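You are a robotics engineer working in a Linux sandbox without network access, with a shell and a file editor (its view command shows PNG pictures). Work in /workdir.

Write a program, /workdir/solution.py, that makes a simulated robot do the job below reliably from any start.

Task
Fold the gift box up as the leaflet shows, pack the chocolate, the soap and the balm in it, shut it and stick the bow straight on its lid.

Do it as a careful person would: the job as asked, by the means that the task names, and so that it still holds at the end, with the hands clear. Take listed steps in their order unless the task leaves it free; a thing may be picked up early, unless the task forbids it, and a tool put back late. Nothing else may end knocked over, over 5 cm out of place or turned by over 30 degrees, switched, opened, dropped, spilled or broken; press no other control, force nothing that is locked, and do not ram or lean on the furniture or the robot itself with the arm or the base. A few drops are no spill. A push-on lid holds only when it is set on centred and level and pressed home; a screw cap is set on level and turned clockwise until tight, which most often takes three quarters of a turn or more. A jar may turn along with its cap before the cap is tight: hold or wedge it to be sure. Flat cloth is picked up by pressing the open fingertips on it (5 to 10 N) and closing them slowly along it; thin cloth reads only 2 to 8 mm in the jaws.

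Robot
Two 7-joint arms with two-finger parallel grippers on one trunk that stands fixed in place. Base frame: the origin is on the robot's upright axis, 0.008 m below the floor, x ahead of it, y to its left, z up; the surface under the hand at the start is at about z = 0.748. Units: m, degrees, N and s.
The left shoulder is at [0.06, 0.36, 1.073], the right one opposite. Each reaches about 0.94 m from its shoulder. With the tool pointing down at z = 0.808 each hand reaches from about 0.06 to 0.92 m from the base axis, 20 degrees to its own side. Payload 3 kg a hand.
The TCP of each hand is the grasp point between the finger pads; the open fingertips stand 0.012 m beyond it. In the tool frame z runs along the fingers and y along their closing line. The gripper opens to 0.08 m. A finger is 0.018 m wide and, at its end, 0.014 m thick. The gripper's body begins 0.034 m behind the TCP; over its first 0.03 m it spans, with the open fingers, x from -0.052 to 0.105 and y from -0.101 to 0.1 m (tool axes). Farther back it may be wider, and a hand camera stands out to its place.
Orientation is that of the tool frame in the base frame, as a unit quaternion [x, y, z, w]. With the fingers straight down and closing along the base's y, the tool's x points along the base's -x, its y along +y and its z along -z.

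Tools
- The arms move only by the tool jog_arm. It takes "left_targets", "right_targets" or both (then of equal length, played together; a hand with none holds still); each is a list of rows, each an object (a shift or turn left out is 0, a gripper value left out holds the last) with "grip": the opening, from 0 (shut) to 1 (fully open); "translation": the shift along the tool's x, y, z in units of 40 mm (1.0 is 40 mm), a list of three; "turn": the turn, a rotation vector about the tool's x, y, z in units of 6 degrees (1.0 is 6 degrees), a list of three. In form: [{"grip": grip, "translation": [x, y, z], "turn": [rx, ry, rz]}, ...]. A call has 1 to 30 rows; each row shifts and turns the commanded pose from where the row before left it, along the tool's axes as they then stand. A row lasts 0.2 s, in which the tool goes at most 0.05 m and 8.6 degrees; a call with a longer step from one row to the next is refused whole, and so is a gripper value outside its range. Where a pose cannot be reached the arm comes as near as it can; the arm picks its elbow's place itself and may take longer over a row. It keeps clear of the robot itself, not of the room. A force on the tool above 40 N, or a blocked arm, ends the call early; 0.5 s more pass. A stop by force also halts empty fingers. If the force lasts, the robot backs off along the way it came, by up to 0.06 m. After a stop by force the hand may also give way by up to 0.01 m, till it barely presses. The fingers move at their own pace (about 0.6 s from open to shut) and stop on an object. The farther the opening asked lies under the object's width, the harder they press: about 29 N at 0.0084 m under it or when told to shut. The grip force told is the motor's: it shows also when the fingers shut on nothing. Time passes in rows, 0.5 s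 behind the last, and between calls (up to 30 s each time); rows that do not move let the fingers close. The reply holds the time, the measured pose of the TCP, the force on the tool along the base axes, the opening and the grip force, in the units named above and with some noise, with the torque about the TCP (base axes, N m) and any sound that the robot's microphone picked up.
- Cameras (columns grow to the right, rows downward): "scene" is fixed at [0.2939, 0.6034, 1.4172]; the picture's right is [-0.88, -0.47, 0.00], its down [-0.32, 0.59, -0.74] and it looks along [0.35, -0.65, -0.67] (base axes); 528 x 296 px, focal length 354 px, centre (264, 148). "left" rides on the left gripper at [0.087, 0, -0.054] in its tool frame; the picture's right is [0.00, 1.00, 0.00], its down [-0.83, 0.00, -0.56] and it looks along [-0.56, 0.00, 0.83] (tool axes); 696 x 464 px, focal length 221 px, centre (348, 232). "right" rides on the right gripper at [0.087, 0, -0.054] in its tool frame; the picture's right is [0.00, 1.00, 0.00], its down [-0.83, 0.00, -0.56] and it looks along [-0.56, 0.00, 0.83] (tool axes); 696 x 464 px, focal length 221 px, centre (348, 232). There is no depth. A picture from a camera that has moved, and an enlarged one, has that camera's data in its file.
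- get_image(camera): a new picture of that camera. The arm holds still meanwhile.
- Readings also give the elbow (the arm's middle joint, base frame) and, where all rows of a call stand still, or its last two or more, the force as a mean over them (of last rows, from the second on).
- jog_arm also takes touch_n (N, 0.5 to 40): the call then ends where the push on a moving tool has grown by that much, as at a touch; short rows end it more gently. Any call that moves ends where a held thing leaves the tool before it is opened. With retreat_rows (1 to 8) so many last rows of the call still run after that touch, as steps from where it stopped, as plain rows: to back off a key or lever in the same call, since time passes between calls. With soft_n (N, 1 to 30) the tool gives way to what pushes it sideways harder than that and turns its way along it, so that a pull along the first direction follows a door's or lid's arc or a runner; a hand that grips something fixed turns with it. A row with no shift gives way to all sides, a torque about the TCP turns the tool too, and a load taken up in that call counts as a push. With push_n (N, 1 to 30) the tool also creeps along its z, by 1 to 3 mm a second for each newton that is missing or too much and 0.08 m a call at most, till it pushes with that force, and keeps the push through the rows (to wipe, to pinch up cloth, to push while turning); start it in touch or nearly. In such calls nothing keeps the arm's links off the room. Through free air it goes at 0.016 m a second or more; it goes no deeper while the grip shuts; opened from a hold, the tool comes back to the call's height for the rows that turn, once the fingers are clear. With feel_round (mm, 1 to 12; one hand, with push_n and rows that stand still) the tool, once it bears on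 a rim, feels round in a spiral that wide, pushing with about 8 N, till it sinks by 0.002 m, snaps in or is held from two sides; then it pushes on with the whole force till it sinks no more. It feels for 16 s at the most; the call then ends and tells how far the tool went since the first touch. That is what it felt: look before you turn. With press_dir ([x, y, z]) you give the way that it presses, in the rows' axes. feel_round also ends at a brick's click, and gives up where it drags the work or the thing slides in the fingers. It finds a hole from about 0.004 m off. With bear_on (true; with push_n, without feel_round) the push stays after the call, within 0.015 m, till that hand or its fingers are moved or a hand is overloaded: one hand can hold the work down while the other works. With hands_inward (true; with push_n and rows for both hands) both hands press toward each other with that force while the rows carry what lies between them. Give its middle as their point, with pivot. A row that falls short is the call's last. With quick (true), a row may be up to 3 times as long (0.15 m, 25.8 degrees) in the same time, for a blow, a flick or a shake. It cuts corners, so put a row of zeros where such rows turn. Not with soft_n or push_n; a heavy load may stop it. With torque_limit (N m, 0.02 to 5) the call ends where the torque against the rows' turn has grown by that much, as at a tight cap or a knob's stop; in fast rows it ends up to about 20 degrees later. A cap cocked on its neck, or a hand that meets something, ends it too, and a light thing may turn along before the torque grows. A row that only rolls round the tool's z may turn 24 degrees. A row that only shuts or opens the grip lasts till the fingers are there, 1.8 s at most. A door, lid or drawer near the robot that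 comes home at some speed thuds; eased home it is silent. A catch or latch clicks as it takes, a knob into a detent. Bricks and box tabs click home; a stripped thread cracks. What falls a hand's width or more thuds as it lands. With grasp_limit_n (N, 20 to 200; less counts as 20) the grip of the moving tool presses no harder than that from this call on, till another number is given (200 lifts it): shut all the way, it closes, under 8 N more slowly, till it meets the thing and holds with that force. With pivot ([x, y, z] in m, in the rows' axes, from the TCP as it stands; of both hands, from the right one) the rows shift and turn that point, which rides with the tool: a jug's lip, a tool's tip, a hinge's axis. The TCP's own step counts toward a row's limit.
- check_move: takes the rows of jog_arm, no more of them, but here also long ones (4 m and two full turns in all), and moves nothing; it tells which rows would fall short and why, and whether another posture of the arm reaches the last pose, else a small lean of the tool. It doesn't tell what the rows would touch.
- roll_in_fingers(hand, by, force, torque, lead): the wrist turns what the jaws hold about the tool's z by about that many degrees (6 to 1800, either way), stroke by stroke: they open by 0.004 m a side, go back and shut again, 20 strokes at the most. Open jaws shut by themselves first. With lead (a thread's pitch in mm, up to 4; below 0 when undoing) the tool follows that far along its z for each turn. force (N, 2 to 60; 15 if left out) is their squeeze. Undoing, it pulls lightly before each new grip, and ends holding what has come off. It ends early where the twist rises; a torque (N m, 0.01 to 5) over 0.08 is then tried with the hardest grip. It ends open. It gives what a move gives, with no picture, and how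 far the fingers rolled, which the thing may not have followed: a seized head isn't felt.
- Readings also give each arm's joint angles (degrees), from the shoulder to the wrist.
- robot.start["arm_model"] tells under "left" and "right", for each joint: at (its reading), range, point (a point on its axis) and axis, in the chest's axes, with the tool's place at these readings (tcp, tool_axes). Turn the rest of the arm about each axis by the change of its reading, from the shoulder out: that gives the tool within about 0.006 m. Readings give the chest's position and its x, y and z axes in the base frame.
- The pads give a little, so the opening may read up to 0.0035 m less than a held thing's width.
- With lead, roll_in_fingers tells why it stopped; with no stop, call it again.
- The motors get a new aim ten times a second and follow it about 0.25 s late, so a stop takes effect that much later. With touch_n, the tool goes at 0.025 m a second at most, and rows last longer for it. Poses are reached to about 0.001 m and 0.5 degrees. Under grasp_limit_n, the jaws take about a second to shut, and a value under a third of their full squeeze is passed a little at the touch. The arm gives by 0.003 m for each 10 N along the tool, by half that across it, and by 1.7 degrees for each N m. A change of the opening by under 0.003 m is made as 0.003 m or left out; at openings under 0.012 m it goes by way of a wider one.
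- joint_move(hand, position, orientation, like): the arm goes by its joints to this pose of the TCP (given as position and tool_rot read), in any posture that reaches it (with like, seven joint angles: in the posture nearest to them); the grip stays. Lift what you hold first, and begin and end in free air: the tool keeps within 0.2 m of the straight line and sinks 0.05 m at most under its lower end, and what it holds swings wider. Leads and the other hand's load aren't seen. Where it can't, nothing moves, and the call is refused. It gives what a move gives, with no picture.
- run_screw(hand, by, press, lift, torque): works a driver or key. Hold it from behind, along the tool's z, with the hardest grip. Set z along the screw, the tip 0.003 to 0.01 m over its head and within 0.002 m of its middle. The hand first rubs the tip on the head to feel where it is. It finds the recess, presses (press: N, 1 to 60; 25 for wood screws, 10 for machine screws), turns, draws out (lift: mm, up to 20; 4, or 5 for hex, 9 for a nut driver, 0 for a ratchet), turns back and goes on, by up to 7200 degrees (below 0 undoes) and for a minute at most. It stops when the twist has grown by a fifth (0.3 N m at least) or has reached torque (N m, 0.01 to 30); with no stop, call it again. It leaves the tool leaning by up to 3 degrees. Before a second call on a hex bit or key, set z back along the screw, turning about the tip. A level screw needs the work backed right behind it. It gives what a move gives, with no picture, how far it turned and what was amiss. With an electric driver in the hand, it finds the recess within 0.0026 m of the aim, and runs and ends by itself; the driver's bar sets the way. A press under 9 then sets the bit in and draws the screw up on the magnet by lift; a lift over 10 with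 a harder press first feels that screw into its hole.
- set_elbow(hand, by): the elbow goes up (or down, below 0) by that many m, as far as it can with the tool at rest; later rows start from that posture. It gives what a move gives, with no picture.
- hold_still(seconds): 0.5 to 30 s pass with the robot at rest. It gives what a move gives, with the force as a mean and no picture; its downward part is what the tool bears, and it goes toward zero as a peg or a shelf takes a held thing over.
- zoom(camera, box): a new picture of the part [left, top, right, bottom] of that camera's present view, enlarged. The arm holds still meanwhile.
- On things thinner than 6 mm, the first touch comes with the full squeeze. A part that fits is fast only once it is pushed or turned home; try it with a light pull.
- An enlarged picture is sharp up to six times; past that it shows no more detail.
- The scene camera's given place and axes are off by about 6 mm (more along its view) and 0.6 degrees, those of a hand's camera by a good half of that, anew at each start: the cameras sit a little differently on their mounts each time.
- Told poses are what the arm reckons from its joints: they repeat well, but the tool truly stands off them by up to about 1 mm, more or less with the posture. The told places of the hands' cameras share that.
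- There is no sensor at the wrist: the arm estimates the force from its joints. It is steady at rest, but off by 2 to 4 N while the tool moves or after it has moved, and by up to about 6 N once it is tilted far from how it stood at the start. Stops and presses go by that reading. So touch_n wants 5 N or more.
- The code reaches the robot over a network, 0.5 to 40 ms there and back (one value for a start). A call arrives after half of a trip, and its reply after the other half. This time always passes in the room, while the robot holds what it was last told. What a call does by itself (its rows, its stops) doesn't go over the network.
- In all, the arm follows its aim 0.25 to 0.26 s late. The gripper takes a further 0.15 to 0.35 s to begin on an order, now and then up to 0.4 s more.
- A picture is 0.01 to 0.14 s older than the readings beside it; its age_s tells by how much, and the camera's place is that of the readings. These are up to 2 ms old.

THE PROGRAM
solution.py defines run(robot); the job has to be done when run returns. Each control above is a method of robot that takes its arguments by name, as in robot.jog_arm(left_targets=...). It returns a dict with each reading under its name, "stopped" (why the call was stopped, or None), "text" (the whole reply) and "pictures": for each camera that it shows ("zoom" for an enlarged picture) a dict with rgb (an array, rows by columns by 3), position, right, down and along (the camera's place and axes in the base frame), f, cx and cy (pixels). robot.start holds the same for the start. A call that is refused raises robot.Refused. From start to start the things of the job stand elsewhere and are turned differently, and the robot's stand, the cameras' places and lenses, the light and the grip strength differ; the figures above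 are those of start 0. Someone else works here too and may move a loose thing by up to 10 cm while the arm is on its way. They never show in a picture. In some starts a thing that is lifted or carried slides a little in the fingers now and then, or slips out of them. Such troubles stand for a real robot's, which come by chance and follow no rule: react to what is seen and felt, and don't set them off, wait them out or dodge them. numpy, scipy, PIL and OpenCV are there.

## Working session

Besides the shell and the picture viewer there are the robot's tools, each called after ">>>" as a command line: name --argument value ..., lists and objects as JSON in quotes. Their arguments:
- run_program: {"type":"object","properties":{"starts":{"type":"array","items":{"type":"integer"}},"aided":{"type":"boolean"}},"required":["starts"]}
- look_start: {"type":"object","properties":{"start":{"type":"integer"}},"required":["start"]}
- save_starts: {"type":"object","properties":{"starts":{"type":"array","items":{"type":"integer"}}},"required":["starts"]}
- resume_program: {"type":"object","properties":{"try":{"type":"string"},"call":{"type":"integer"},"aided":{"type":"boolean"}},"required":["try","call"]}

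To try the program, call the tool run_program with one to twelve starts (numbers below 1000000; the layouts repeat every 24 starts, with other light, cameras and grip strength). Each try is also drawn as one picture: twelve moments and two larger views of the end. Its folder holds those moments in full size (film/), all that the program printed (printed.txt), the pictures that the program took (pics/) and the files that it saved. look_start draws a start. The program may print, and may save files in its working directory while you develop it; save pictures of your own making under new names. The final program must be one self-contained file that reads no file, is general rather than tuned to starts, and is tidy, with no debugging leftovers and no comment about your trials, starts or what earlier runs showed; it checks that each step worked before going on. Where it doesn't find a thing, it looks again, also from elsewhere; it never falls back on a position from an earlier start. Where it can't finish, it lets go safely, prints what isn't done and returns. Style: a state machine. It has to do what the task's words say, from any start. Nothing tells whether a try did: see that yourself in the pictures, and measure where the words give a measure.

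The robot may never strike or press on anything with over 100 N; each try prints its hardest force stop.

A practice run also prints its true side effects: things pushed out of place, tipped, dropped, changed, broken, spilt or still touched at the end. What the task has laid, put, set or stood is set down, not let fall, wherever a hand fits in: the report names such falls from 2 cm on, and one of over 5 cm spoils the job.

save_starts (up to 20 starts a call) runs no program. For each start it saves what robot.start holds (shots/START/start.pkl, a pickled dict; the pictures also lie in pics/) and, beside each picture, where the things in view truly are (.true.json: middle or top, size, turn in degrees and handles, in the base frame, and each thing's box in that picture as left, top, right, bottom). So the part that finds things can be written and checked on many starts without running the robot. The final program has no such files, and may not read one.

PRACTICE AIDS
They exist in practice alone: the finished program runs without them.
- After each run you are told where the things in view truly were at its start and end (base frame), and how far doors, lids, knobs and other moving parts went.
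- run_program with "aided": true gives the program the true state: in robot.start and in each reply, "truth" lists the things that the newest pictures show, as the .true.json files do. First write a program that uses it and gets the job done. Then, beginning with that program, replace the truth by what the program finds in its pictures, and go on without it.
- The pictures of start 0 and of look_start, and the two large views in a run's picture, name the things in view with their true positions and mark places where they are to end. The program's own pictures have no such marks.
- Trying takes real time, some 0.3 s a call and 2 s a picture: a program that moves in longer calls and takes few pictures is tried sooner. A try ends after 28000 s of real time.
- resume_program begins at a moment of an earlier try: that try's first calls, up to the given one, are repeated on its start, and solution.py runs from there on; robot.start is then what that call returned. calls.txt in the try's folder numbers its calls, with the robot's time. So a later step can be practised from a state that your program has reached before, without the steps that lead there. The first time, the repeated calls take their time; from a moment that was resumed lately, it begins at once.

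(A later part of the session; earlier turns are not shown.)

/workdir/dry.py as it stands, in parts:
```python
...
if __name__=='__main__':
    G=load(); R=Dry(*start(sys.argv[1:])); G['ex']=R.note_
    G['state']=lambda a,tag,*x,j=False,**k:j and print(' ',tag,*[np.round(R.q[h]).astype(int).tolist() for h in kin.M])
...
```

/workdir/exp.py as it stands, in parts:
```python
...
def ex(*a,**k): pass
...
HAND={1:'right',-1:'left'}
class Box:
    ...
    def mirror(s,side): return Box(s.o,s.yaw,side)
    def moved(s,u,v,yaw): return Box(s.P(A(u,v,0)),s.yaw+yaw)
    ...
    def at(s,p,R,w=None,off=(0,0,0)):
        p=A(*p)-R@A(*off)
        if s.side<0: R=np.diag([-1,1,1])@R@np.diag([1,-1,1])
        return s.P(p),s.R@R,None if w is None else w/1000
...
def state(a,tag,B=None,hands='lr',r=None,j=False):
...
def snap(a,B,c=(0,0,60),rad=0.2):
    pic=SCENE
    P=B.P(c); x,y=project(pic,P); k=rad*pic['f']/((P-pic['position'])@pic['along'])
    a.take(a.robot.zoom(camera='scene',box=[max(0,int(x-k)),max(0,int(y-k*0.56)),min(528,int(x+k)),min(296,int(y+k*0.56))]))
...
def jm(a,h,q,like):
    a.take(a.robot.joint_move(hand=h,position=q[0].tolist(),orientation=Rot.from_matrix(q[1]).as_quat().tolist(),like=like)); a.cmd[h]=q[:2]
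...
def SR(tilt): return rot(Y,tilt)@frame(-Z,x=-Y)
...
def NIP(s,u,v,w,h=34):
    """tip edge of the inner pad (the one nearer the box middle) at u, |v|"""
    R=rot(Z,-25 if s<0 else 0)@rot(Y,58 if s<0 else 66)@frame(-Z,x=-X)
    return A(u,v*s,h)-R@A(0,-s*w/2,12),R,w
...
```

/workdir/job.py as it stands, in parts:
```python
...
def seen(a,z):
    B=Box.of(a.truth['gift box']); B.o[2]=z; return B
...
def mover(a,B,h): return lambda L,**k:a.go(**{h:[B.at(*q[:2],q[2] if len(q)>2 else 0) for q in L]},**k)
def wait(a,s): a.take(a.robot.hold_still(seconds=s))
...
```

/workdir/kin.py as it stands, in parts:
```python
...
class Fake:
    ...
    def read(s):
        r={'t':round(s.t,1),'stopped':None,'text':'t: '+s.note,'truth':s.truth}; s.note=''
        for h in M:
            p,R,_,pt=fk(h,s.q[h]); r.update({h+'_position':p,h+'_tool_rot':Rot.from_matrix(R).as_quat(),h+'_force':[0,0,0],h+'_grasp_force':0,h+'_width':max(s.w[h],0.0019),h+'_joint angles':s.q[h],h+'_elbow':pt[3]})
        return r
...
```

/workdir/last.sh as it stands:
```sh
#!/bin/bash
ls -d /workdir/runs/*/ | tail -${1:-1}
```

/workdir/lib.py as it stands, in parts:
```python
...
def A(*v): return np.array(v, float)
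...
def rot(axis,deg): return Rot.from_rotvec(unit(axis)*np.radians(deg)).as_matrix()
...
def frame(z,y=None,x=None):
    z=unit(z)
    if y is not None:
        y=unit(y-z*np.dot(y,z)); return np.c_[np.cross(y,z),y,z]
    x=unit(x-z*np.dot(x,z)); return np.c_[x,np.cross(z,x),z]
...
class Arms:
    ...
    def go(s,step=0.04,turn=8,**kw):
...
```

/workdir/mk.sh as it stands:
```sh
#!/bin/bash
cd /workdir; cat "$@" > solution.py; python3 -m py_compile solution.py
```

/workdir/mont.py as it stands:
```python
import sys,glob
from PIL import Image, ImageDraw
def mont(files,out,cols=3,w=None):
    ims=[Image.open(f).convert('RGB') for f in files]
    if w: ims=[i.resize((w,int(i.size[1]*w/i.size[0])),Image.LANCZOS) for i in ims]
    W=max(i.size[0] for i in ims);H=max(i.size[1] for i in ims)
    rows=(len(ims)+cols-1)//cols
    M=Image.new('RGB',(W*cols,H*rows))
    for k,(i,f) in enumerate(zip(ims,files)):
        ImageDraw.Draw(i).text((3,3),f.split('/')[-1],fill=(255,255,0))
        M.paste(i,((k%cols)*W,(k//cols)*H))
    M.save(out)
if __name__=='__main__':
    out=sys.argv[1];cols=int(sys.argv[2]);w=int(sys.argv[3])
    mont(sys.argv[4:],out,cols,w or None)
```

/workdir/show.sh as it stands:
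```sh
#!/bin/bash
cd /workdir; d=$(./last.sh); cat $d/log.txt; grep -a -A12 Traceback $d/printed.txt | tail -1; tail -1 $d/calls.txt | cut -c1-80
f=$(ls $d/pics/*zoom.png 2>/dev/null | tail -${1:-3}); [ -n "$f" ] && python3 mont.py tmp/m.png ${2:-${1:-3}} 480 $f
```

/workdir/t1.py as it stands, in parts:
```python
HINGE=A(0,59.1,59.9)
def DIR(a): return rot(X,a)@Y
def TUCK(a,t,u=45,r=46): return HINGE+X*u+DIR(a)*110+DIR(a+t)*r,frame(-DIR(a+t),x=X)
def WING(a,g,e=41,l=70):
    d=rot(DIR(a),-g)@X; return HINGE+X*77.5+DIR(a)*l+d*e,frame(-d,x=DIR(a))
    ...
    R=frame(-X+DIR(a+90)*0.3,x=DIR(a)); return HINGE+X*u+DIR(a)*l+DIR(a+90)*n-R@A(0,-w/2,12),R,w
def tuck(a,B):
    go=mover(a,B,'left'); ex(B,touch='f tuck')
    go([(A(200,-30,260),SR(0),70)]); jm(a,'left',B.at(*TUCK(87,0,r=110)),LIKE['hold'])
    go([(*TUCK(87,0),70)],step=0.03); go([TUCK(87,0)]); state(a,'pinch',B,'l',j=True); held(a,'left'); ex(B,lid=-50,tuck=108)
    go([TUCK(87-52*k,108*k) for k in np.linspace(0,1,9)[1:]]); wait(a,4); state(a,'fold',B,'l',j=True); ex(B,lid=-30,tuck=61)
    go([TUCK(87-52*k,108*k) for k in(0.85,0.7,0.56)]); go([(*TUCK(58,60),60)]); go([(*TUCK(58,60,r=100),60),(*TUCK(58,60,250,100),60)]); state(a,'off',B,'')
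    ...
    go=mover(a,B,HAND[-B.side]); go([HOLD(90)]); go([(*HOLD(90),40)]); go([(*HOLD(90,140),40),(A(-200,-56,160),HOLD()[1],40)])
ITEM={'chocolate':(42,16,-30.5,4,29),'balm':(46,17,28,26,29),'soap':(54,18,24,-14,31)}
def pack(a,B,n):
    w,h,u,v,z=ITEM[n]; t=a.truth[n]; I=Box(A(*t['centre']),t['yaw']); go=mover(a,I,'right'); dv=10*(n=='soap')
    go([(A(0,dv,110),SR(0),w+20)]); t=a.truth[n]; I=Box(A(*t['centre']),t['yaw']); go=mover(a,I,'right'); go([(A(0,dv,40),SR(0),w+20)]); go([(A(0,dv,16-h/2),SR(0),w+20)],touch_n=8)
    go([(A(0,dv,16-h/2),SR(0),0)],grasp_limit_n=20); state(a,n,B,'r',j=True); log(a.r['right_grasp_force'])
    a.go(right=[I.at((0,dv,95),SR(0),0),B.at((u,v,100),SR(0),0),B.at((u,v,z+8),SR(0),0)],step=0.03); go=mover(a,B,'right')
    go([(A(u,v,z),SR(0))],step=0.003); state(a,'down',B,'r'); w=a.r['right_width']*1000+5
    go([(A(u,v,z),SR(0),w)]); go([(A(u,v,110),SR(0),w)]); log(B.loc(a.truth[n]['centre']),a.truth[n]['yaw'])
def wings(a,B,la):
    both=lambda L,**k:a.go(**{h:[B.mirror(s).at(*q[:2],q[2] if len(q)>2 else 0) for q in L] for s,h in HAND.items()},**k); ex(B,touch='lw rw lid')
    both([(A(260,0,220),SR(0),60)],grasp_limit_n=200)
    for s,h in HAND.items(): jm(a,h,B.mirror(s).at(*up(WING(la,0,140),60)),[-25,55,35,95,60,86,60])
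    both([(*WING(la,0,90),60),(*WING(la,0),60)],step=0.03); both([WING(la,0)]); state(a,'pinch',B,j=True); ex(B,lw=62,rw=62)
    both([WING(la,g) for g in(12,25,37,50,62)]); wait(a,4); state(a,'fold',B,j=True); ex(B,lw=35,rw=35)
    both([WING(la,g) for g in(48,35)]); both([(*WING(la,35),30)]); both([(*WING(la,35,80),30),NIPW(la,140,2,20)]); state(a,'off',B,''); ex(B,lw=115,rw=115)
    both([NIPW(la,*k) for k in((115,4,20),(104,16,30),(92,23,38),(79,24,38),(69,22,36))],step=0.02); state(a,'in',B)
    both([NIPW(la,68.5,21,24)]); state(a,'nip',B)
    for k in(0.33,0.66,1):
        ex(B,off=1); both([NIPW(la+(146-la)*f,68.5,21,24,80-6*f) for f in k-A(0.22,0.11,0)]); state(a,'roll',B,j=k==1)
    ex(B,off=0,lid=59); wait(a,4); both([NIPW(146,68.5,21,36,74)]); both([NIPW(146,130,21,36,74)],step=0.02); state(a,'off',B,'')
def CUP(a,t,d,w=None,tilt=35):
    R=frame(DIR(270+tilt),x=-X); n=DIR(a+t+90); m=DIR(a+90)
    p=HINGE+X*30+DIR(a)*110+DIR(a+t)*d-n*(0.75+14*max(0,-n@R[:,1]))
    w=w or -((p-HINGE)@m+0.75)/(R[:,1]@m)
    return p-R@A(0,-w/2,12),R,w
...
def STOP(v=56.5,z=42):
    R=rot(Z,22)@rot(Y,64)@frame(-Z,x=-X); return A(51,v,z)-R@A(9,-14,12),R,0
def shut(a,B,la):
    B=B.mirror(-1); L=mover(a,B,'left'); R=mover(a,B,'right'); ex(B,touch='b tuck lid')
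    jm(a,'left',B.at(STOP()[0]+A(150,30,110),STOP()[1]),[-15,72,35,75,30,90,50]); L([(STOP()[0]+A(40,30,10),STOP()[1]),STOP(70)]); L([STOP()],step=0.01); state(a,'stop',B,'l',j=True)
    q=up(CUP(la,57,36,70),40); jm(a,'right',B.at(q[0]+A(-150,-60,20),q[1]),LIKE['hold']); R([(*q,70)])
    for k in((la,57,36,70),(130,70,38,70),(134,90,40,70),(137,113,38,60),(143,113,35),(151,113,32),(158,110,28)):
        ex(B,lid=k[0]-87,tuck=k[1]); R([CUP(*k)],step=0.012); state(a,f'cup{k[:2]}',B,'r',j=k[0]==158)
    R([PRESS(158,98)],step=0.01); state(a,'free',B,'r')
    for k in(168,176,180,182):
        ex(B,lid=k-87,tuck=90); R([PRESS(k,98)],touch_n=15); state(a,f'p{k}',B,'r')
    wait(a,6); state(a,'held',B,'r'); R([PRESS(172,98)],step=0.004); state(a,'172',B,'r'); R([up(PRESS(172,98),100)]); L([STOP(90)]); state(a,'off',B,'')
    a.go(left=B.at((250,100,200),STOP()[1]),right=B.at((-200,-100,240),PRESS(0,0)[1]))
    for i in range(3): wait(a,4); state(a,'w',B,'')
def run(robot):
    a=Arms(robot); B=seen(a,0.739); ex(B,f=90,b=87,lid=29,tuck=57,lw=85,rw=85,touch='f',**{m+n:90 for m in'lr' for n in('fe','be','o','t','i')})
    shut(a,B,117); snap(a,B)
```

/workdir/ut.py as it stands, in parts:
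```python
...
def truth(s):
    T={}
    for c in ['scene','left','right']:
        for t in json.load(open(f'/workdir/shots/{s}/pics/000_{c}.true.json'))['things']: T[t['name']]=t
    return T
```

>>> resume_program --try "043_start19" --call 164 --aided true

```text
start 19: the program crashed; ended at 379 s after 19 calls; force stops 1, the hardest at 45 N; side effects: gift box lid is still touched; gift box flap is still touched; picture: runs/045_start19/film.png
truly, at the start (base frame, m): gift box middle [0.6, 0.074, 0.739], turned -84.0 degrees; chocolate middle [0.636, -0.328, 0.754], turned -71.0 degrees; gift box inside top [0.604, 0.075, 0.74], turned -84.0 degrees; soap middle [0.594, -0.251, 0.755], turned -71.0 degrees; balm middle [0.684, -0.221, 0.754], turned -71.0 degrees; bow middle [0.779, -0.266, 0.757], turned -71.0 degrees; gift box front wall middle [0.515, 0.065, 0.739], turned to 0.0 degrees (shut 90.0, open 0.0); gift box left front ear middle [0.505, 0.173, 0.739], turned to -0.0 degrees (shut 90.0, open 0.0); gift box left outer wall middle [0.588, 0.19, 0.739], turned to -0.0 degrees (shut 90.0, open 0.0); gift box left wall top middle [0.584, 0.222, 0.739], turned to 0.0 degrees (shut 90.0, open 0.0); gift box back wall middle [0.686, 0.083, 0.739], turned to -0.0 degrees (shut 90.0, open 0.0); gift box right front ear middle [0.528, -0.042, 0.739], turned to -0.0 degrees (shut 90.0, open 0.0); gift box left inner wall middle [0.581, 0.254, 0.739], turned to 0.0 degrees (shut 90.0, open 0.0); gift box left back ear middle [0.673, 0.191, 0.739], turned to 0.0 degrees (shut 90.0, open 0.0); gift box right outer wall middle [0.612, -0.041, 0.739], turned to -0.0 degrees (shut 90.0, open 0.0); gift box right wall top middle [0.616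, -0.073, 0.739], turned to 0.0 degrees (shut 90.0, open 0.0)
truly, at the end (base frame, m): gift box middle [0.553, 0.071, 0.739], turned -99.0 degrees; chocolate middle [0.558, 0.101, 0.748], turned -103.0 degrees; gift box inside top [0.557, 0.07, 0.74], turned -99.0 degrees; soap middle [0.526, 0.057, 0.749], turned -100.0 degrees; balm middle [0.675, -0.256, 0.754], turned -69.0 degrees; bow middle [0.779, -0.266, 0.757], turned -71.0 degrees; gift box tuck flap middle [0.497, 0.079, 0.849], turned to 62.7 degrees (shut 90.0, open 0.0); gift box lid middle [0.565, 0.069, 0.83], turned to 56.3 degrees (shut 90.0, open 0.0); gift box left lid wing middle [0.563, 0.149, 0.812], turned to 88.0 degrees (shut 90.0, open 0.0); gift box left wall top middle [0.566, 0.154, 0.799], turned to 96.4 degrees (shut 90.0, open 0.0); gift box front wall middle [0.497, 0.079, 0.769], turned to 88.7 degrees (shut 90.0, open 0.0); gift box back wall middle [0.609, 0.062, 0.769], turned to 89.2 degrees (shut 90.0, open 0.0); gift box left front ear middle [0.534, 0.158, 0.768], turned to 89.5 degrees (shut 90.0, open 0.0); gift box left inner wall middle [0.566, 0.151, 0.769], turned to 83.4 degrees (shut 90.0, open 0.0); gift box left outer wall middle [0.566, 0.156, 0.769], turned to 89.6 degrees (shut 90.0, open 0.0); gift box right lid wing middle [0.54, -0.006, 0.812], turned to 88.1 degrees (shut 90.0, open 0.0)
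truly, parts that move: gift box front wall turns from 90 (shut) to 0 (open) degrees: 0 at the start, 0 to 90.4 on the way, 88.7 at the end; gift box left front ear turns from 90 (shut) to 0 (open) degrees: -0 at the start, -0 to 89.5 on the way, 89.5 at the end; gift box left outer wall turns from 90 (shut) to 0 (open) degrees: -0 at the start, -0 to 89.6 on the way, 89.6 at the end; gift box left wall top turns from 90 (shut) to 0 (open) degrees: 0 at the start, 0 to 97.7 on the way, 96.4 at the end; gift box back wall turns from 90 (shut) to 0 (open) degrees: -0 at the start, -0 to 91.3 on the way, 89.2 at the end; gift box right front ear turns from 90 (shut) to 0 (open) degrees: -0 at the start, -0 to 89.5 on the way, 89.5 at the end; gift box left inner wall turns from 90 (shut) to 0 (open) degrees: 0 at the start, 0 to 84.8 on the way, 83.4 at the end; gift box left back ear turns from 90 (shut) to 0 (open) degrees: 0 at the start, 0 to 0 on the way, 0 at the end
Traceback (most recent call last):
  File "solution.py", line 294, in run
    shut(a,B,117); snap(a,B)
    ~~~~^^^^^^^^^
  File "solution.py", line 289, in shut
    wait(a,6); state(a,'held',B,'r'); R([PRESS(172,98)],step=0.004); state(a,'172',B,'r'); R([up(PRESS(172,98),100)]); L([STOP(90)]); state(a,'off',B,'')
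                                      ~^^^^^^^^^^^^^^^^^^^^^^^^^^^^
  File "solution.py", line 198, in <lambda>
    def mover(a,B,h): return lambda L,**k:a.go(**{h:[B.at(*q[:2],q[2] if len(q)>2 else 0) for q in L]},**k)
                                          ~~~~^^^^^^^^^^^^^^^^^^^^^^^^^^^^^^^^^^^^^^^^^^^^^^^^^^^^^^^^^^^^^
  File "solution.py", line 64, in go
    return s.play(paths,**kw)
           ~~~~~~^^^^^^^^^^^^
  File "solution.py", line 48, in play
    if 'touch_n' not in kw: raise RuntimeError(r['stopped'] or r['text'][r['text'].find('out of reach')-12:][:300])
                            ^^^^^^^^^^^^^^^^^^^^^^^^^^^^^^^^^^^^^^^^^^^^^^^^^^^^^^^^^^^^^^^^^^^^^^^^^^^^^^^^^^^^^^^
RuntimeError: stopped in row 8 (right hand): the force on the tool passed its limit at 45 N (the readings are from after the stop); the commanded pose is now the measured one
```

```bash
cd /workdir && ./show.sh 1
```

```text
stop 351.1 b=91 f=89 lfe=90 li=85 lw=84 lo=90 lt=94 lid=28 ri=90 rt=89 | 0,0,0 y0 t0 L[59.4,74.9,38.9]F[0,1,-1]w0.0J[-14,66,30,78,32,73,49]
cup(117, 57) 357.3 rw=85 tuck=57 | 0,0,0 y0 t0 R[29.8,-4.0,201.2]F[1,0,3]w70.2
cup(130, 70) 358.6 tuck=84 | 0,0,0 y0 t0 R[29.6,-27.5,164.8]F[1,1,3]w70.2
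cup(134, 90) 359.7 tuck=62 | 0,0,0 y0 t0 R[29.6,-24.6,141.4]F[1,0,1]w70.2
cup(137, 113) 361.1 tuck=73 | 0,0,0 y-1 t0 R[30.1,-17.2,127.0]F[-1,2,4]w60.6
cup(143, 113) 362.1 li=83 lt=98 lid=30 tuck=86 | 0,-22,0 y-2 t0 R[30.5,-26.9,121.7]F[4,8,22]w42.2
cup(151, 113) 363.6 b=90 lw=88 lid=51 rw=88 tuck=74 | 0,-22,7 y-1 t7 R[30.3,-33.5,108.4]F[2,1,17]w47.0
cup(158, 110) 364.8 b=86 lid=62 tuck=66 | 0,-21,7 y-1 t7 R[30.7,-37.7,99.8]F[4,1,18]w51.5J[5,49,48,106,-96,56,26]
free 365.7 b=91 lid=51 tuck=63 | 0,-23,0 y-1 t0 R[30.7,-54.6,98.8]F[0,5,11]w52.8
p168 367.1 lid=54 | 1,-27,0 y-2 t0 R[31.3,-59.2,95.6]F[0,3,12]w52.6 TOUCH
p176 368.3 tuck=65 | 0,-29,0 y-2 t0 R[31.6,-60.1,96.9]F[3,1,12]w51.7 TOUCH
p180 369.5 lid=50 tuck=68 | 1,-31,0 y-2 t0 R[32.2,-60.3,99.3]F[1,2,12]w50.2 TOUCH
p182 370.8  | 2,-33,0 y-2 t0 R[33.0,-61.2,99.3]F[4,-1,12]w49.8 TOUCH
held 377.3  | 2,-33,0 y-2 t0 R[33.1,-60.9,99.3]F[3,0,12]w49.8
    def mover(a,B,h): return lambda L,**k:a.go(**{h:[B.at(*q[:2],q[2] if len(q)>2 else 0) for q in L]},**k)
183 379.4 s jog_arm
```

```bash
cd /workdir
cp t1.py t1_045.py; python3 - <<'E'
s=open('/workdir/t1.py').read()
s=s.replace("    shut(a,B,117); snap(a,B)","""    go=mover(a,B,'right'); R=SR(0); ex(B,off=1)
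    RG=lambda t,z=0:(HINGE+DIR(t)*110+A(0,0,13+z),R,40)
    go([RG(119,50),RG(119,4)])
    for t in(122,125,128,131,134,138,145,155,165,172): go([RG(t)],step=0.006); state(a,str(t),B,'r')
    wait(a,6)
    for t in(165,158,151,144,137,125): go([RG(t)],step=0.006); state(a,str(t),B,'r')
    go([RG(119,50)]); wait(a,6); state(a,'w',B,'r')
    snap(a,B)""")
open('/workdir/t1.py','w').write(s)
E
./mk.sh lib.py exp.py job.py t1.py; python3 dry.py 043 346.9
```

```text
t 32
```

>>> resume_program --try "043_start19" --call 164 --aided true

```text
start 19: the program ran to its end; ended at 380 s after 21 calls; force stops 0; side effects: none; picture: runs/046_start19/film.png
truly, at the start (base frame, m): gift box middle [0.6, 0.074, 0.739], turned -84.0 degrees; chocolate middle [0.636, -0.328, 0.754], turned -71.0 degrees; gift box inside top [0.604, 0.075, 0.74], turned -84.0 degrees; soap middle [0.594, -0.251, 0.755], turned -71.0 degrees; balm middle [0.684, -0.221, 0.754], turned -71.0 degrees; bow middle [0.779, -0.266, 0.757], turned -71.0 degrees; gift box front wall middle [0.515, 0.065, 0.739], turned to 0.0 degrees (shut 90.0, open 0.0); gift box left front ear middle [0.505, 0.173, 0.739], turned to -0.0 degrees (shut 90.0, open 0.0); gift box left outer wall middle [0.588, 0.19, 0.739], turned to -0.0 degrees (shut 90.0, open 0.0); gift box left wall top middle [0.584, 0.222, 0.739], turned to 0.0 degrees (shut 90.0, open 0.0); gift box back wall middle [0.686, 0.083, 0.739], turned to -0.0 degrees (shut 90.0, open 0.0); gift box right front ear middle [0.528, -0.042, 0.739], turned to -0.0 degrees (shut 90.0, open 0.0); gift box left inner wall middle [0.581, 0.254, 0.739], turned to 0.0 degrees (shut 90.0, open 0.0); gift box left back ear middle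 [0.673, 0.191, 0.739], turned to 0.0 degrees (shut 90.0, open 0.0); gift box right outer wall middle [0.612, -0.041, 0.739], turned to -0.0 degrees (shut 90.0, open 0.0); gift box right wall top middle [0.616, -0.073, 0.739], turned to 0.0 degrees (shut 90.0, open 0.0)
truly, at the end (base frame, m): gift box middle [0.595, 0.065, 0.739], turned -95.0 degrees; chocolate middle [0.601, 0.098, 0.748], turned -99.0 degrees; soap middle [0.564, 0.054, 0.749], turned -100.0 degrees; balm middle [0.675, -0.256, 0.754], turned -69.0 degrees; bow middle [0.779, -0.266, 0.757], turned -71.0 degrees; gift box lid middle [0.601, 0.064, 0.824], turned to 61.2 degrees (shut 90.0, open 0.0); gift box tuck flap middle [0.53, 0.071, 0.834], turned to 61.2 degrees (shut 90.0, open 0.0); gift box right lid wing middle [0.582, -0.012, 0.805], turned to 88.3 degrees (shut 90.0, open 0.0); gift box left lid wing middle [0.596, 0.143, 0.805], turned to 87.9 degrees (shut 90.0, open 0.0); gift box right wall top middle [0.588, -0.019, 0.799], turned to 88.8 degrees (shut 90.0, open 0.0); gift box left wall top middle [0.602, 0.148, 0.799], turned to 96.9 degrees (shut 90.0, open 0.0); gift box front wall middle [0.539, 0.07, 0.768], turned to 89.4 degrees (shut 90.0, open 0.0); gift box back wall middle [0.65, 0.06, 0.769], turned to 91.3 degrees (shut 90.0, open 0.0); gift box right inner wall middle [0.588, -0.016, 0.769], turned to 90.5 degrees (shut 90.0, open 0.0); gift box left inner wall middle [0.602, 0.146, 0.769], turned to 83.3 degrees (shut 90.0, open 0.0); gift box right outer wall middle [0.587, -0.021, 0.769], turned to 89.6 degrees (shut 90.0, open 0.0)
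truly, parts that move: gift box front wall turns from 90 (shut) to 0 (open) degrees: 0 at the start, 0 to 89.4 on the way, 89.4 at the end; gift box left front ear turns from 90 (shut) to 0 (open) degrees: -0 at the start, -0 to 89.5 on the way, 89.5 at the end; gift box left outer wall turns from 90 (shut) to 0 (open) degrees: -0 at the start, -0 to 89.6 on the way, 89.6 at the end; gift box left wall top turns from 90 (shut) to 0 (open) degrees: 0 at the start, 0 to 97.2 on the way, 96.9 at the end; gift box back wall turns from 90 (shut) to 0 (open) degrees: -0 at the start, -0 to 91.3 on the way, 91.3 at the end; gift box right front ear turns from 90 (shut) to 0 (open) degrees: -0 at the start, -0 to 89.5 on the way, 89.5 at the end; gift box left inner wall turns from 90 (shut) to 0 (open) degrees: 0 at the start, 0 to 84.8 on the way, 83.3 at the end; gift box left back ear turns from 90 (shut) to 0 (open) degrees: 0 at the start, 0 to 0 on the way, 0 at the end
```

```bash
cd /workdir && ./show.sh 1
```

```text
122 350.2 b=91 f=89 li=85 lw=84 lt=94 lid=29 ri=90 rw=86 rt=89 tuck=60 | 0,0,0 y0 t0 R[-0.4,0.6,168.6]F[2,2,3]w40.3
125 350.9 li=83 lt=97 | 0,0,1 y0 t1 R[-0.8,-2.7,168.3]F[2,5,9]w40.5
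128 351.8 lw=87 lid=37 tuck=62 | -1,6,0 y1 t0 R[-0.7,-9.6,160.3]F[1,0,0]w40.2
131 352.5 lid=40 rw=88 | -1,6,0 y1 t0 R[-0.5,-14.8,156.5]F[0,1,0]w40.2
134 353.2 lid=43 | -1,7,0 y1 t0 R[-0.8,-18.4,152.8]F[1,1,0]w40.3
138 354.1 lfe=90 lid=47 rfe=90 | -1,7,0 y1 t0 R[-0.3,-24.3,146.8]F[0,1,1]w40.2
145 355.2 lid=54 | -1,7,0 y2 t0 R[-0.6,-32.3,136.6]F[1,1,1]w40.2
155 356.5 lid=64 | -2,8,0 y2 t0 R[-0.9,-42.2,120.0]F[1,0,2]w40.3
165 357.8 lid=74 | -2,9,0 y2 t0 R[-0.7,-48.1,101.3]F[1,0,1]w40.3
172 358.9 lid=81 | -2,9,0 y2 t0 R[-0.3,-50.6,88.7]F[1,0,2]w40.2
165 366.5 lid=74 | -2,9,0 y2 t0 R[-0.6,-48.1,101.3]F[1,0,0]w40.3
158 367.6 lid=67 | -2,9,0 y2 t0 R[-0.7,-44.0,114.3]F[1,0,-1]w40.2
151 368.7 lid=62 | -2,9,0 y2 t0 R[-0.9,-38.3,126.7]F[1,-1,-1]w40.2
144 369.8  | -2,9,0 y2 t0 R[-0.3,-31.0,137.3]F[1,-1,-2]w40.2
137 370.9  | -2,9,0 y2 t0 R[-0.3,-22.9,148.1]F[2,-2,-2]w40.2
125 372.2 ro=90 | -2,9,0 y2 t0 R[-0.9,-5.1,162.8]F[0,-2,-2]w40.2
w 379.6  | -2,9,0 y2 t0 R[-0.7,4.3,219.3]F[1,-1,0]w40.2
185 379.6 s zoom
```

```bash
cd /workdir
python3 - <<'E'
s=open('/workdir/t1.py').read()
a=s.index("def WING"); b=s.index("def tuck")
s=s[:a]+'''def WING(a,g,e=0,skew=35):
    d=rot(DIR(a),-g)@X; k=np.radians(skew); z=-d*np.cos(k)-DIR(a)*np.sin(k)
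    return HINGE+X*77.5+DIR(a)*74+d*40-z*e,frame(z,x=DIR(a))
def NIPW(a,u,n=35,w=45,l=76):
    R=frame(-X+DIR(a+90)*0.7,x=DIR(a)); return HINGE+X*u+DIR(a)*l+DIR(a+90)*n-R@A(0,-w/2,12),R,w
'''+s[b:]
a=s.index("def wings"); b=s.index("def CUP")
s=s[:a]+'''def wings(a,B,la):
    both=lambda L,**k:a.go(**{h:[B.mirror(s).at(*q[:2],q[2] if len(q)>2 else 0) for q in L] for s,h in HAND.items()},**k); ex(B,touch='lw rw lid')
    for s,h in HAND.items(): jm(a,h,B.mirror(s).at(*WING(la,0,100)),[-25,55,35,85,30,86,60])
    both([(*WING(la,0,50),60),(*WING(la,0),60)],step=0.03,grasp_limit_n=200); both([WING(la,0)]); state(a,'pinch',B,j=True); ex(B,lw=62,rw=62)
    both([WING(la,g) for g in(12,25,37,50,62)]); wait(a,4); state(a,'fold',B,j=True); ex(B,lw=35,rw=35)
    both([WING(la,g) for g in(48,35)]); both([(*WING(la,35),30)]); both([(*WING(la,35,40),30),NIPW(la,135,0,l=100),NIPW(la,128,0)]); state(a,'off',B,''); ex(B,lw=104,rw=104)
    both([NIPW(la,*k) for k in((112,12),(100,22),(88,29),(76,33),(66,35))],step=0.02); state(a,'in',B,j=True)
    for k in(0.33,0.66,1):
        ex(B,off=1); both([NIPW(la+(139-la)*f,66) for f in k-A(0.22,0.11,0)]); state(a,'roll',B,j=k==1)
    ex(B,off=0,lid=52,lw=88,rw=88); both([NIPW(139,92)],step=0.005); state(a,'out',B); ex(B,lid=66)
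    both([NIPW(153,92)],step=0.01); wait(a,5); state(a,'down',B,j=True); both([NIPW(125,92)],step=0.01); both([NIPW(120,150,0)]); state(a,'off',B,'')
'''+s[b:]
s=s.replace("((la,57,36,70),(130,70,38,70),(134,90,40,70),(137,113,38,60),(143,113,35),","((la,57,36,76),(la+1,75,36,76),(la+2,95,36,76),(la+3,113,36,60),(max(la+4,144),113,35),")
s=s[:s.index('def run')]+'''def run(robot):
    a=Arms(robot); B=seen(a,0.739); ex(B,f=90,b=87,lid=-28,tuck=57,touch='f',**{m+n:90 for m in'lr' for n in('fe','be','o','t','i')})
    pack(a,B,'balm'); a.go(right=B.at((260,0,220),SR(0))); B=seen(a,0.739); wings(a,B,60)
    jm(a,'right',B.at((280,-50,250),frame(-Z,x=X-Y)),[0,30,20,120,-20,45,10]); B=seen(a,0.739)
    shut(a,B,138 if hasattr(robot,'note_') else 91+a.truth['gift box lid']['now']); snap(a,B)
'''
s=s.replace("a.go(right=[I.at((0,dv,95),SR(0),0),B.at((u,v,100),SR(0),0),","a.go(right=[I.at((0,dv,95),SR(0),0),B.at((200,-10,105),SR(0),0),B.at((u,v,100),SR(0),0),")
open('/workdir/t1.py','w').write(s)
E
./mk.sh lib.py exp.py job.py t1.py; python3 dry.py 041 300.4
```

```text
  balm [-73, 77, 96, 120, -76, 89, 47] [13, 41, -4, 108, 5, 31, -14]
L102  r.block/lid:-2@16
L43  r.block/lid:-4@2 r.body/ro:4@2 r.body/rt:4@2 r.body/ri:4@2
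L43  r.body/ro:4@0 r.body/rt:4@0 r.body/ri:4@0 r.block/lid:-4@0
L43  r.block/lid:5@0
  pinch [-21, 50, 29, 91, 39, 67, 87] [-8, 58, 31, 78, 36, 66, 95]
L106 right SHORT 0.030 rJ7:0@8 lJ7:0@9 arms.fore/fore:-11@9
  fold [31, 25, -10, 120, 70, 17, 119] [72, 43, -49, 111, 88, 37, 119]
L106  rJ7:3@0
L106 right SHORT 0.056 r.wrist/table:-5@11 lJ2:4@11 l.body/table:10@11 l.wrist/table:-5@11 r.body/table:10@11
L106 right SHORT 0.022 l.wrist/table:1@0 r.wrist/table:1@0
  in [1, 78, -1, 54, 85, 122, 76] [14, 90, -6, 30, 100, 119, 87]
L106 right SHORT 0.002 r.wrist/table:24@0
  roll [20, 40, -14, 106, 71, 83, -11] [28, 47, -12, 94, 74, 81, -4]
  down [21, 36, -15, 114, 74, 74, -27] [30, 42, -12, 103, 76, 72, -21]
L43  l.f+/lbe:-0@1
  stop [-19, 63, 33, 87, 36, 63, 49] [-5, 2, 21, 129, -1, 49, -32]
  cup(158, 110) [-19, 63, 33, 87, 36, 63, 49] [-7, 59, 60, 108, -106, 58, 15]
t 94
```

```bash
cd /workdir && python3 - <<'E'
s=open('/workdir/t1.py').read()
a=s.index("def WING"); b=s.index("def tuck")
s=s[:a]+'''def WING(a,g,e=0,skew=55):
    d=rot(DIR(a),-g)@X; k=np.radians(skew); z=-d*np.cos(k)-DIR(a)*np.sin(k)
    return HINGE+X*77.5+DIR(a)*76+d*39-z*e,frame(z,x=d)
def NIPW(a,u,n=35,l=76):
    t=np.radians(np.interp(a,[90,139],[15,35])); w=37/np.cos(t)
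    R=frame(-X+DIR(a+90)*np.tan(t),x=DIR(a)); return HINGE+X*u+DIR(a)*l+DIR(a+90)*n-R@A(0,-w/2,12),R,w
'''+s[b:]
a=s.index("    both([WING(la,g) for g in(12"); b=s.index("    both([NIPW(la,*k)")
s=s[:a]+'''    ex(B,off=1); both([WING(la+(100-la)*k,10*k) for k in(0.33,0.66,1)]); la=92; ex(B,off=0,lid=13)
    both([WING(100,g) for g in(25,37,50,62)]); wait(a,4); state(a,'fold',B,j=True); ex(B,lw=35,rw=35,lid=5)
    both([WING(96,48),WING(la,35)]); both([(*WING(la,35),30)]); both([(*WING(la,35,50),30),(WING(la,35,50)[0]+A(110,30,50),SR(45),30)]); state(a,'off',B,'')
    for s,h in HAND.items(): jm(a,h,B.mirror(s).at(*NIPW(la,180,0,120)),[-25,55,35,90,60,86,40])
    if not hasattr(a.robot,'note_'): B=seen(a,B.o[2]); la=89+a.truth['gift box lid']['now']
    both([NIPW(la,128,0)]); state(a,'pre',B,j=True); ex(B,lw=104,rw=104)
'''+s[b:]
s=s.replace("[-25,55,35,85,30,86,60]","[-35,70,65,90,-20,70,-70]")
s=s.replace("B.at((200,-10,105),SR(0),0),B.at((u,v,100),SR(0),0),","B.at((200,-10,105),SR(0),0),B.at((u,-10,100),SR(0),0),B.at((u,v,55),SR(0),0),")
a=s.index("def pack"); b=s.index("def wings")
s=s[:a]+s[a:b].replace("SR(0)","R").replace("dv=10*(n=='soap')","dv=10*(n=='soap'); R=rot(X,8*(n=='balm'))@SR(0)").replace("go([(A(u,v,110),R,w)])","go([(A(u,v,50),R,w),(A(u,-10,110),R,w)])")+s[b:]
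s=s.replace("28,26,29)","28,26,31)")
open('/workdir/t1.py','w').write(s)
E
./mk.sh lib.py exp.py job.py t1.py; python3 dry.py 041 300.4
```

```text
  balm [-73, 77, 96, 120, -76, 89, 47] [11, 40, -1, 114, 8, 18, -18]
L43  r.block/lid:3@2 r.body/ro:3@2 r.body/rt:3@2 r.body/ri:3@2
L43  r.body/ro:3@0 r.body/rt:3@0 r.body/ri:3@0 r.block/lid:3@0
  pinch [-38, 69, 62, 85, -16, 71, -60] [-18, 75, 61, 66, -17, 76, -57]
L107  lJ6:0@7 rJ6:7@7
  fold [14, 28, 8, 141, 6, -33, -14] [33, 33, 2, 128, 15, -26, -15]
L107  lJ6:5@0
  pre [-28, 58, 29, 90, 56, 86, 41] [-15, 65, 33, 78, 56, 82, 46]
  in [-25, 55, 32, 98, 60, 79, 37] [-13, 62, 35, 86, 60, 74, 43]
  roll [-21, 44, 32, 109, 45, 63, -1] [-8, 52, 33, 96, 44, 61, 6]
  down [-25, 41, 34, 116, 48, 53, -17] [-12, 48, 35, 106, 46, 50, -10]
L43  l.f+/lbe:-0@1
  stop [-19, 63, 33, 87, 36, 63, 49] [-5, 2, 21, 129, -1, 49, -32]
  cup(158, 110) [-19, 63, 33, 87, 36, 63, 49] [-7, 59, 60, 108, -106, 58, 15]
t 100
```

```bash
cd /workdir && sed -i 's/WING(la+(100-la)\*k/WING(la+(86-la)*k/; s/la=92; ex(B,off=0,lid=13)/la=80; ex(B,off=0,lid=-1)/; s/WING(100,g)/WING(86,g)/; s/WING(96,48)/WING(83,48)/; s/rw=35,lid=5/rw=35,lid=-7/; s/skew=55/skew=60/' t1.py; ./mk.sh lib.py exp.py job.py t1.py; python3 dry.py 041 300.4 | tail -n +4
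```

```text
L108 JM SHORT 
  pinch [-35, 68, 60, 82, -18, 75, -59] [-14, 74, 58, 62, -17, 80, -58]
L107  l.block/tuck:4@7 r.block/tuck:4@7
  fold [-5, 23, 19, 133, -25, 0, 12] [10, 31, 17, 119, -30, 6, 21]
  pre [-27, 62, 29, 85, 58, 88, 53] [-14, 69, 32, 72, 58, 84, 59]
  in [-25, 57, 31, 94, 62, 82, 49] [-12, 65, 35, 82, 62, 77, 55]
  roll [-21, 44, 32, 109, 45, 63, -1] [-8, 52, 33, 96, 44, 61, 6]
  down [-25, 41, 34, 116, 48, 53, -17] [-11, 48, 35, 106, 46, 50, -10]
L43  l.f+/lbe:-0@1
  stop [-19, 63, 33, 87, 36, 63, 49] [-5, 2, 21, 129, -1, 49, -32]
  cup(158, 110) [-19, 63, 33, 87, 36, 63, 49] [-7, 59, 60, 108, -106, 58, 15]
t 100
```

>>> resume_program --try "041_start19" --call 145 --aided true

```text
start 19: the program ran to its end; ended at 414 s after 59 calls; force stops 0; side effects: gift box flap is still touched; picture: runs/047_start19/film.png
truly, at the start (base frame, m): gift box middle [0.6, 0.074, 0.739], turned -84.0 degrees; chocolate middle [0.636, -0.328, 0.754], turned -71.0 degrees; gift box inside top [0.604, 0.075, 0.74], turned -84.0 degrees; soap middle [0.594, -0.251, 0.755], turned -71.0 degrees; balm middle [0.684, -0.221, 0.754], turned -71.0 degrees; bow middle [0.779, -0.266, 0.757], turned -71.0 degrees; gift box front wall middle [0.515, 0.065, 0.739], turned to 0.0 degrees (shut 90.0, open 0.0); gift box left front ear middle [0.505, 0.173, 0.739], turned to -0.0 degrees (shut 90.0, open 0.0); gift box left outer wall middle [0.588, 0.19, 0.739], turned to -0.0 degrees (shut 90.0, open 0.0); gift box left wall top middle [0.584, 0.222, 0.739], turned to 0.0 degrees (shut 90.0, open 0.0); gift box back wall middle [0.686, 0.083, 0.739], turned to -0.0 degrees (shut 90.0, open 0.0); gift box right front ear middle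 [0.528, -0.042, 0.739], turned to -0.0 degrees (shut 90.0, open 0.0); gift box left inner wall middle [0.581, 0.254, 0.739], turned to 0.0 degrees (shut 90.0, open 0.0); gift box left back ear middle [0.673, 0.191, 0.739], turned to 0.0 degrees (shut 90.0, open 0.0); gift box right outer wall middle [0.612, -0.041, 0.739], turned to -0.0 degrees (shut 90.0, open 0.0); gift box right wall top middle [0.616, -0.073, 0.739], turned to 0.0 degrees (shut 90.0, open 0.0)
truly, at the end (base frame, m): gift box middle [0.532, -0.167, 0.763], turned -87.0 degrees; chocolate middle [0.515, -0.129, 0.766], turned -86.0 degrees; gift box inside top [0.535, -0.167, 0.765], turned -87.0 degrees; soap middle [0.5, -0.183, 0.759], turned -94.0 degrees; balm middle [0.542, -0.198, 0.777], turned -85.0 degrees; bow middle [0.779, -0.266, 0.757], turned -71.0 degrees; gift box tuck flap middle [0.506, -0.169, 0.967], turned to 15.1 degrees (shut 90.0, open 0.0); gift box lid middle [0.54, -0.167, 0.893], turned to -4.7 degrees (shut 90.0, open 0.0); gift box left lid wing middle [0.515, -0.081, 0.888], turned to 63.7 degrees (shut 90.0, open 0.0); gift box right lid wing middle [0.526, -0.256, 0.887], turned to 60.2 degrees (shut 90.0, open 0.0); gift box left wall top middle [0.502, -0.085, 0.817], turned to 94.5 degrees (shut 90.0, open 0.0); gift box back wall middle [0.57, -0.165, 0.814], turned to 89.1 degrees (shut 90.0, open 0.0); gift box left back ear middle [0.544, -0.083, 0.802], turned to 89.5 degrees (shut 90.0, open 0.0); gift box left inner wall middle [0.514, -0.087, 0.79], turned to 84.8 degrees (shut 90.0, open 0.0); gift box right wall top middle [0.511, -0.252, 0.817], turned to 88.8 degrees (shut 90.0, open 0.0); gift box left outer wall middle [0.514, -0.082, 0.79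], turned to 89.6 degrees (shut 90.0, open 0.0)
truly, parts that move: gift box front wall turns from 90 (shut) to 0 (open) degrees: 0 at the start, 0 to 89.9 on the way, 89.6 at the end; gift box left front ear turns from 90 (shut) to 0 (open) degrees: -0 at the start, -0 to -0 on the way, -0 at the end; gift box left outer wall turns from 90 (shut) to 0 (open) degrees: -0 at the start, -0 to 89.6 on the way, 89.6 at the end; gift box left wall top turns from 90 (shut) to 0 (open) degrees: 0 at the start, 0 to 94.6 on the way, 94.5 at the end; gift box back wall turns from 90 (shut) to 0 (open) degrees: -0 at the start, -0 to 91.3 on the way, 89.1 at the end; gift box right front ear turns from 90 (shut) to 0 (open) degrees: -0 at the start, -0 to -0 on the way, -0 at the end; gift box left inner wall turns from 90 (shut) to 0 (open) degrees: 0 at the start, 0 to 84.8 on the way, 84.8 at the end; gift box left back ear turns from 90 (shut) to 0 (open) degrees: 0 at the start, 0 to 89.5 on the way, 89.5 at the end
slip 382.1
```

```bash
cd /workdir && ./show.sh 1
```

```text
balm 305.9 b=89 li=85 lo=90 lt=94 rbe=90 ri=90 ro=90 rt=89 | 0,0,0 y0 t0 R[323.6,57.7,22.2]F[0,1,1]w44.6J[12,40,-2,114,9,19,-18]
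18.3
down 311.1 f=89 lid=-32 | 0,0,0 y0 t0 R[27.5,25.6,30.8]F[-1,0,1]w44.6
[29.42703375 26.4962202   9.        ] -86.0
pinch 324.9 lid=-29 tuck=57 | 0,0,0 y-1 t0 L[-116.3,96.8,126.4]F[-1,-2,3]w1.9J[-24,55,41,82,3,73,-71] R[117.4,94.4,125.1]F[1,0,-3]w1.8J[-6,64,39,63,2,78,-66]
fold 333.3 lw=62 lid=-4 rw=61 | -1,2,0 y0 t0 L[-95.6,29.4,139.4]F[3,-2,3]w1.8J[9,22,12,133,15,-1,-21] R[96.0,28.1,137.9]F[-1,1,2]w1.9J[27,29,4,121,6,4,-7]
off 339.1 lw=33 rw=33 | -1,2,0 y-1 t0 
pre 345.7 lid=-14 | -1,2,0 y-1 t0 L[-134.5,93.4,130.8]F[-1,2,-2]w37.9J[-20,60,20,83,64,93,51] R[135.1,93.3,130.9]F[1,-1,-1]w37.9J[-14,70,32,72,58,84,59]
in 347.2 lw=113 rw=109 | -2,-4,0 y-1 t0 L[-72.6,59.3,137.4]F[-1,2,-1]w37.9J[-18,55,23,93,68,87,48] R[73.1,58.8,137.1]F[2,-1,-3]w37.9J[-12,65,35,81,61,77,55]
roll 348.3 lid=3 | -2,-5,0 y-1 t0 L[-71.1,34.3,133.0]F[-1,1,-3]w38.1 R[71.3,33.7,132.7]F[0,-1,-3]w38.1
roll 349.9 b=91 lid=21 rw=108 | -2,-7,0 y0 t0 L[-67.5,11.9,121.0]F[-1,0,-2]w41.3 R[67.7,12.6,120.5]F[1,0,-1]w41.3
roll 351.5 lid=40 | -3,-10,0 y0 t0 L[-63.0,-5.1,103.1]F[0,1,0]w45.6J[-12,41,22,108,52,67,-4] R[63.5,-4.6,102.7]F[1,-1,-2]w45.4J[-8,52,34,96,43,61,7]
out 353.2 lw=87 rw=87 | -2,-13,0 y-1 t0 L[-88.7,-4.6,102.3]F[-1,1,1]w45.6 R[89.0,-4.6,102.4]F[-2,-2,-2]w45.3
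down 359.6 lid=54 | -2,-14,0 y0 t0 L[-88.8,-13.3,85.9]F[0,-1,1]w45.4J[-15,38,23,115,55,58,-20] R[89.5,-13.1,85.3]F[0,-1,-1]w45.3J[-12,48,35,105,46,50,-9]
off 362.0 lid=32 | -2,-14,0 y0 t0 
stop 368.5  | 0,0,0 y0 t0 L[59.6,75.5,39.5]F[-2,0,0]w0.0J[-22,62,36,91,34,60,50]
cup(138, 57) 374.6 tuck=62 | 0,0,0 y0 t0 R[29.4,-34.7,161.1]F[1,0,2]w76.3
cup(139, 75) 375.5  | 0,0,0 y0 t0 R[29.8,-30.0,144.9]F[1,0,2]w76.3
cup(140, 95) 376.4  | 0,0,0 y0 t0 R[29.6,-22.0,133.2]F[3,0,3]w76.3
cup(141, 113) 377.6 tuck=73 | 0,0,0 y-1 t0 R[29.3,-19.3,122.1]F[1,0,3]w60.3
cup(144, 113) 379.0 lid=43 tuck=67 | 0,-3,0 y0 t0 R[29.5,-28.8,114.2]F[2,3,10]w45.8
cup(151, 113) 379.7 lid=49 tuck=62 | 0,-3,0 y-1 t0 R[29.8,-33.9,108.0]F[4,-2,16]w48.2
cup(158, 110) 381.1 b=89 lid=61 tuck=52 | 0,-2,2 y-1 t2 R[29.9,-38.3,97.9]F[4,-2,14]w51.8J[0,49,51,110,-101,50,20]
free 383.5 b=91 lid=66 tuck=26 | 1,1,0 y0 t0 R[30.4,-57.0,94.0]F[1,0,3]w44.5
p168 384.7 lid=76 tuck=14 | 1,1,0 y0 t0 R[30.0,-62.6,78.2]F[-1,0,4]w45.0
p176 385.7 lw=89 lid=85 tuck=3 | 1,2,0 y0 t0 R[30.1,-64.0,64.3]F[0,-1,3]w45.0
p180 386.5 lid=88 tuck=-1 | 1,2,0 y0 t0 R[30.2,-64.2,58.6]F[0,0,5]w44.8
p182 387.2  | 1,2,0 y0 t0 R[30.3,-64.3,58.1]F[2,-2,13]w45.0
held 393.7  | 1,2,0 y0 t0 R[30.4,-64.3,58.1]F[2,-1,12]w45.0
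172 395.4 lid=81 tuck=8 | 1,1,0 y0 t0 R[29.9,-63.9,71.2]F[1,-1,1]w44.3
off 398.1 lid=44 tuck=-10 | 0,-19,0 y0 t0 
w 405.3 b=89 lw=64 lid=-5 rw=60 tuck=15 | -229,-67,24 y0 t25 
w 409.8  | -229,-67,24 y0 t25 
w 414.3  | -229,-67,24 y0 t25 
204 414.3 s zoom
```

```bash
cd /workdir
sed -i "s/hasattr(a.robot,'note_')/DRY/g; s/hasattr(robot,'note_')/DRY/g" job.py t1.py; echo "DRY=False" >> exp.py; sed -i "s/G\['ex'\]=R.note_/G['ex']=R.note_; G['DRY']=True/" dry.py
python3 - <<'E'
s=open('/workdir/t1.py').read()
s=s.replace("t=np.radians(np.interp(a,[90,139],[15,35])); w=37/np.cos(t)","t=np.radians(np.interp(a,[90,139,160],[15,35,52])); w=min(48,37/np.cos(t))")
a=s.index("    both([NIPW(153,92)]"); b=s.index("def CUP")
s=s[:a]+'''def wings2(a,B):
    both=lambda L,**k:a.go(**{h:[B.mirror(s).at(*q[:2],q[2] if len(q)>2 else 0) for q in L] for s,h in HAND.items()},**k); ex(B,touch='lw rw lid',lw=88,rw=88,lid=76)
    both([NIPW(150,96,33,80),NIPW(165,98,29,84)],step=0.01); wait(a,6); state(a,'down',B,j=True); ex(B,off=1); both([NIPW(150,96,33,80),NIPW(125,92)],step=0.01); both([NIPW(120,150,0)]); state(a,'off',B,''); ex(B,off=0,lid=50)
'''+s[b:]
s=s.replace("    pack(a,B,'balm'); a.go(right=B.at((260,0,220),SR(0))); B=seen(a,0.739); wings(a,B,60)","    wings2(a,B.moved(2,13,0))")
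open('/workdir/t1.py','w').write(s)
E
./mk.sh lib.py exp.py job.py t1.py; python3 dry.py 047 353.2; grep " 353.2 " runs/047*/calls.txt
```

```text
  down [-7, 32, 21, 121, 46, 43, -19] [-3, 41, 31, 111, 36, 37, -6]
L43  l.f+/lbe:-0@1
  stop [-19, 61, 33, 89, 36, 62, 48] [0, -1, 17, 132, 0, 48, -31]
  cup(158, 110) [-19, 61, 33, 89, 36, 62, 48] [-8, 59, 62, 110, -107, 60, 17]
t 56
172 353.2 s jog_arm
```

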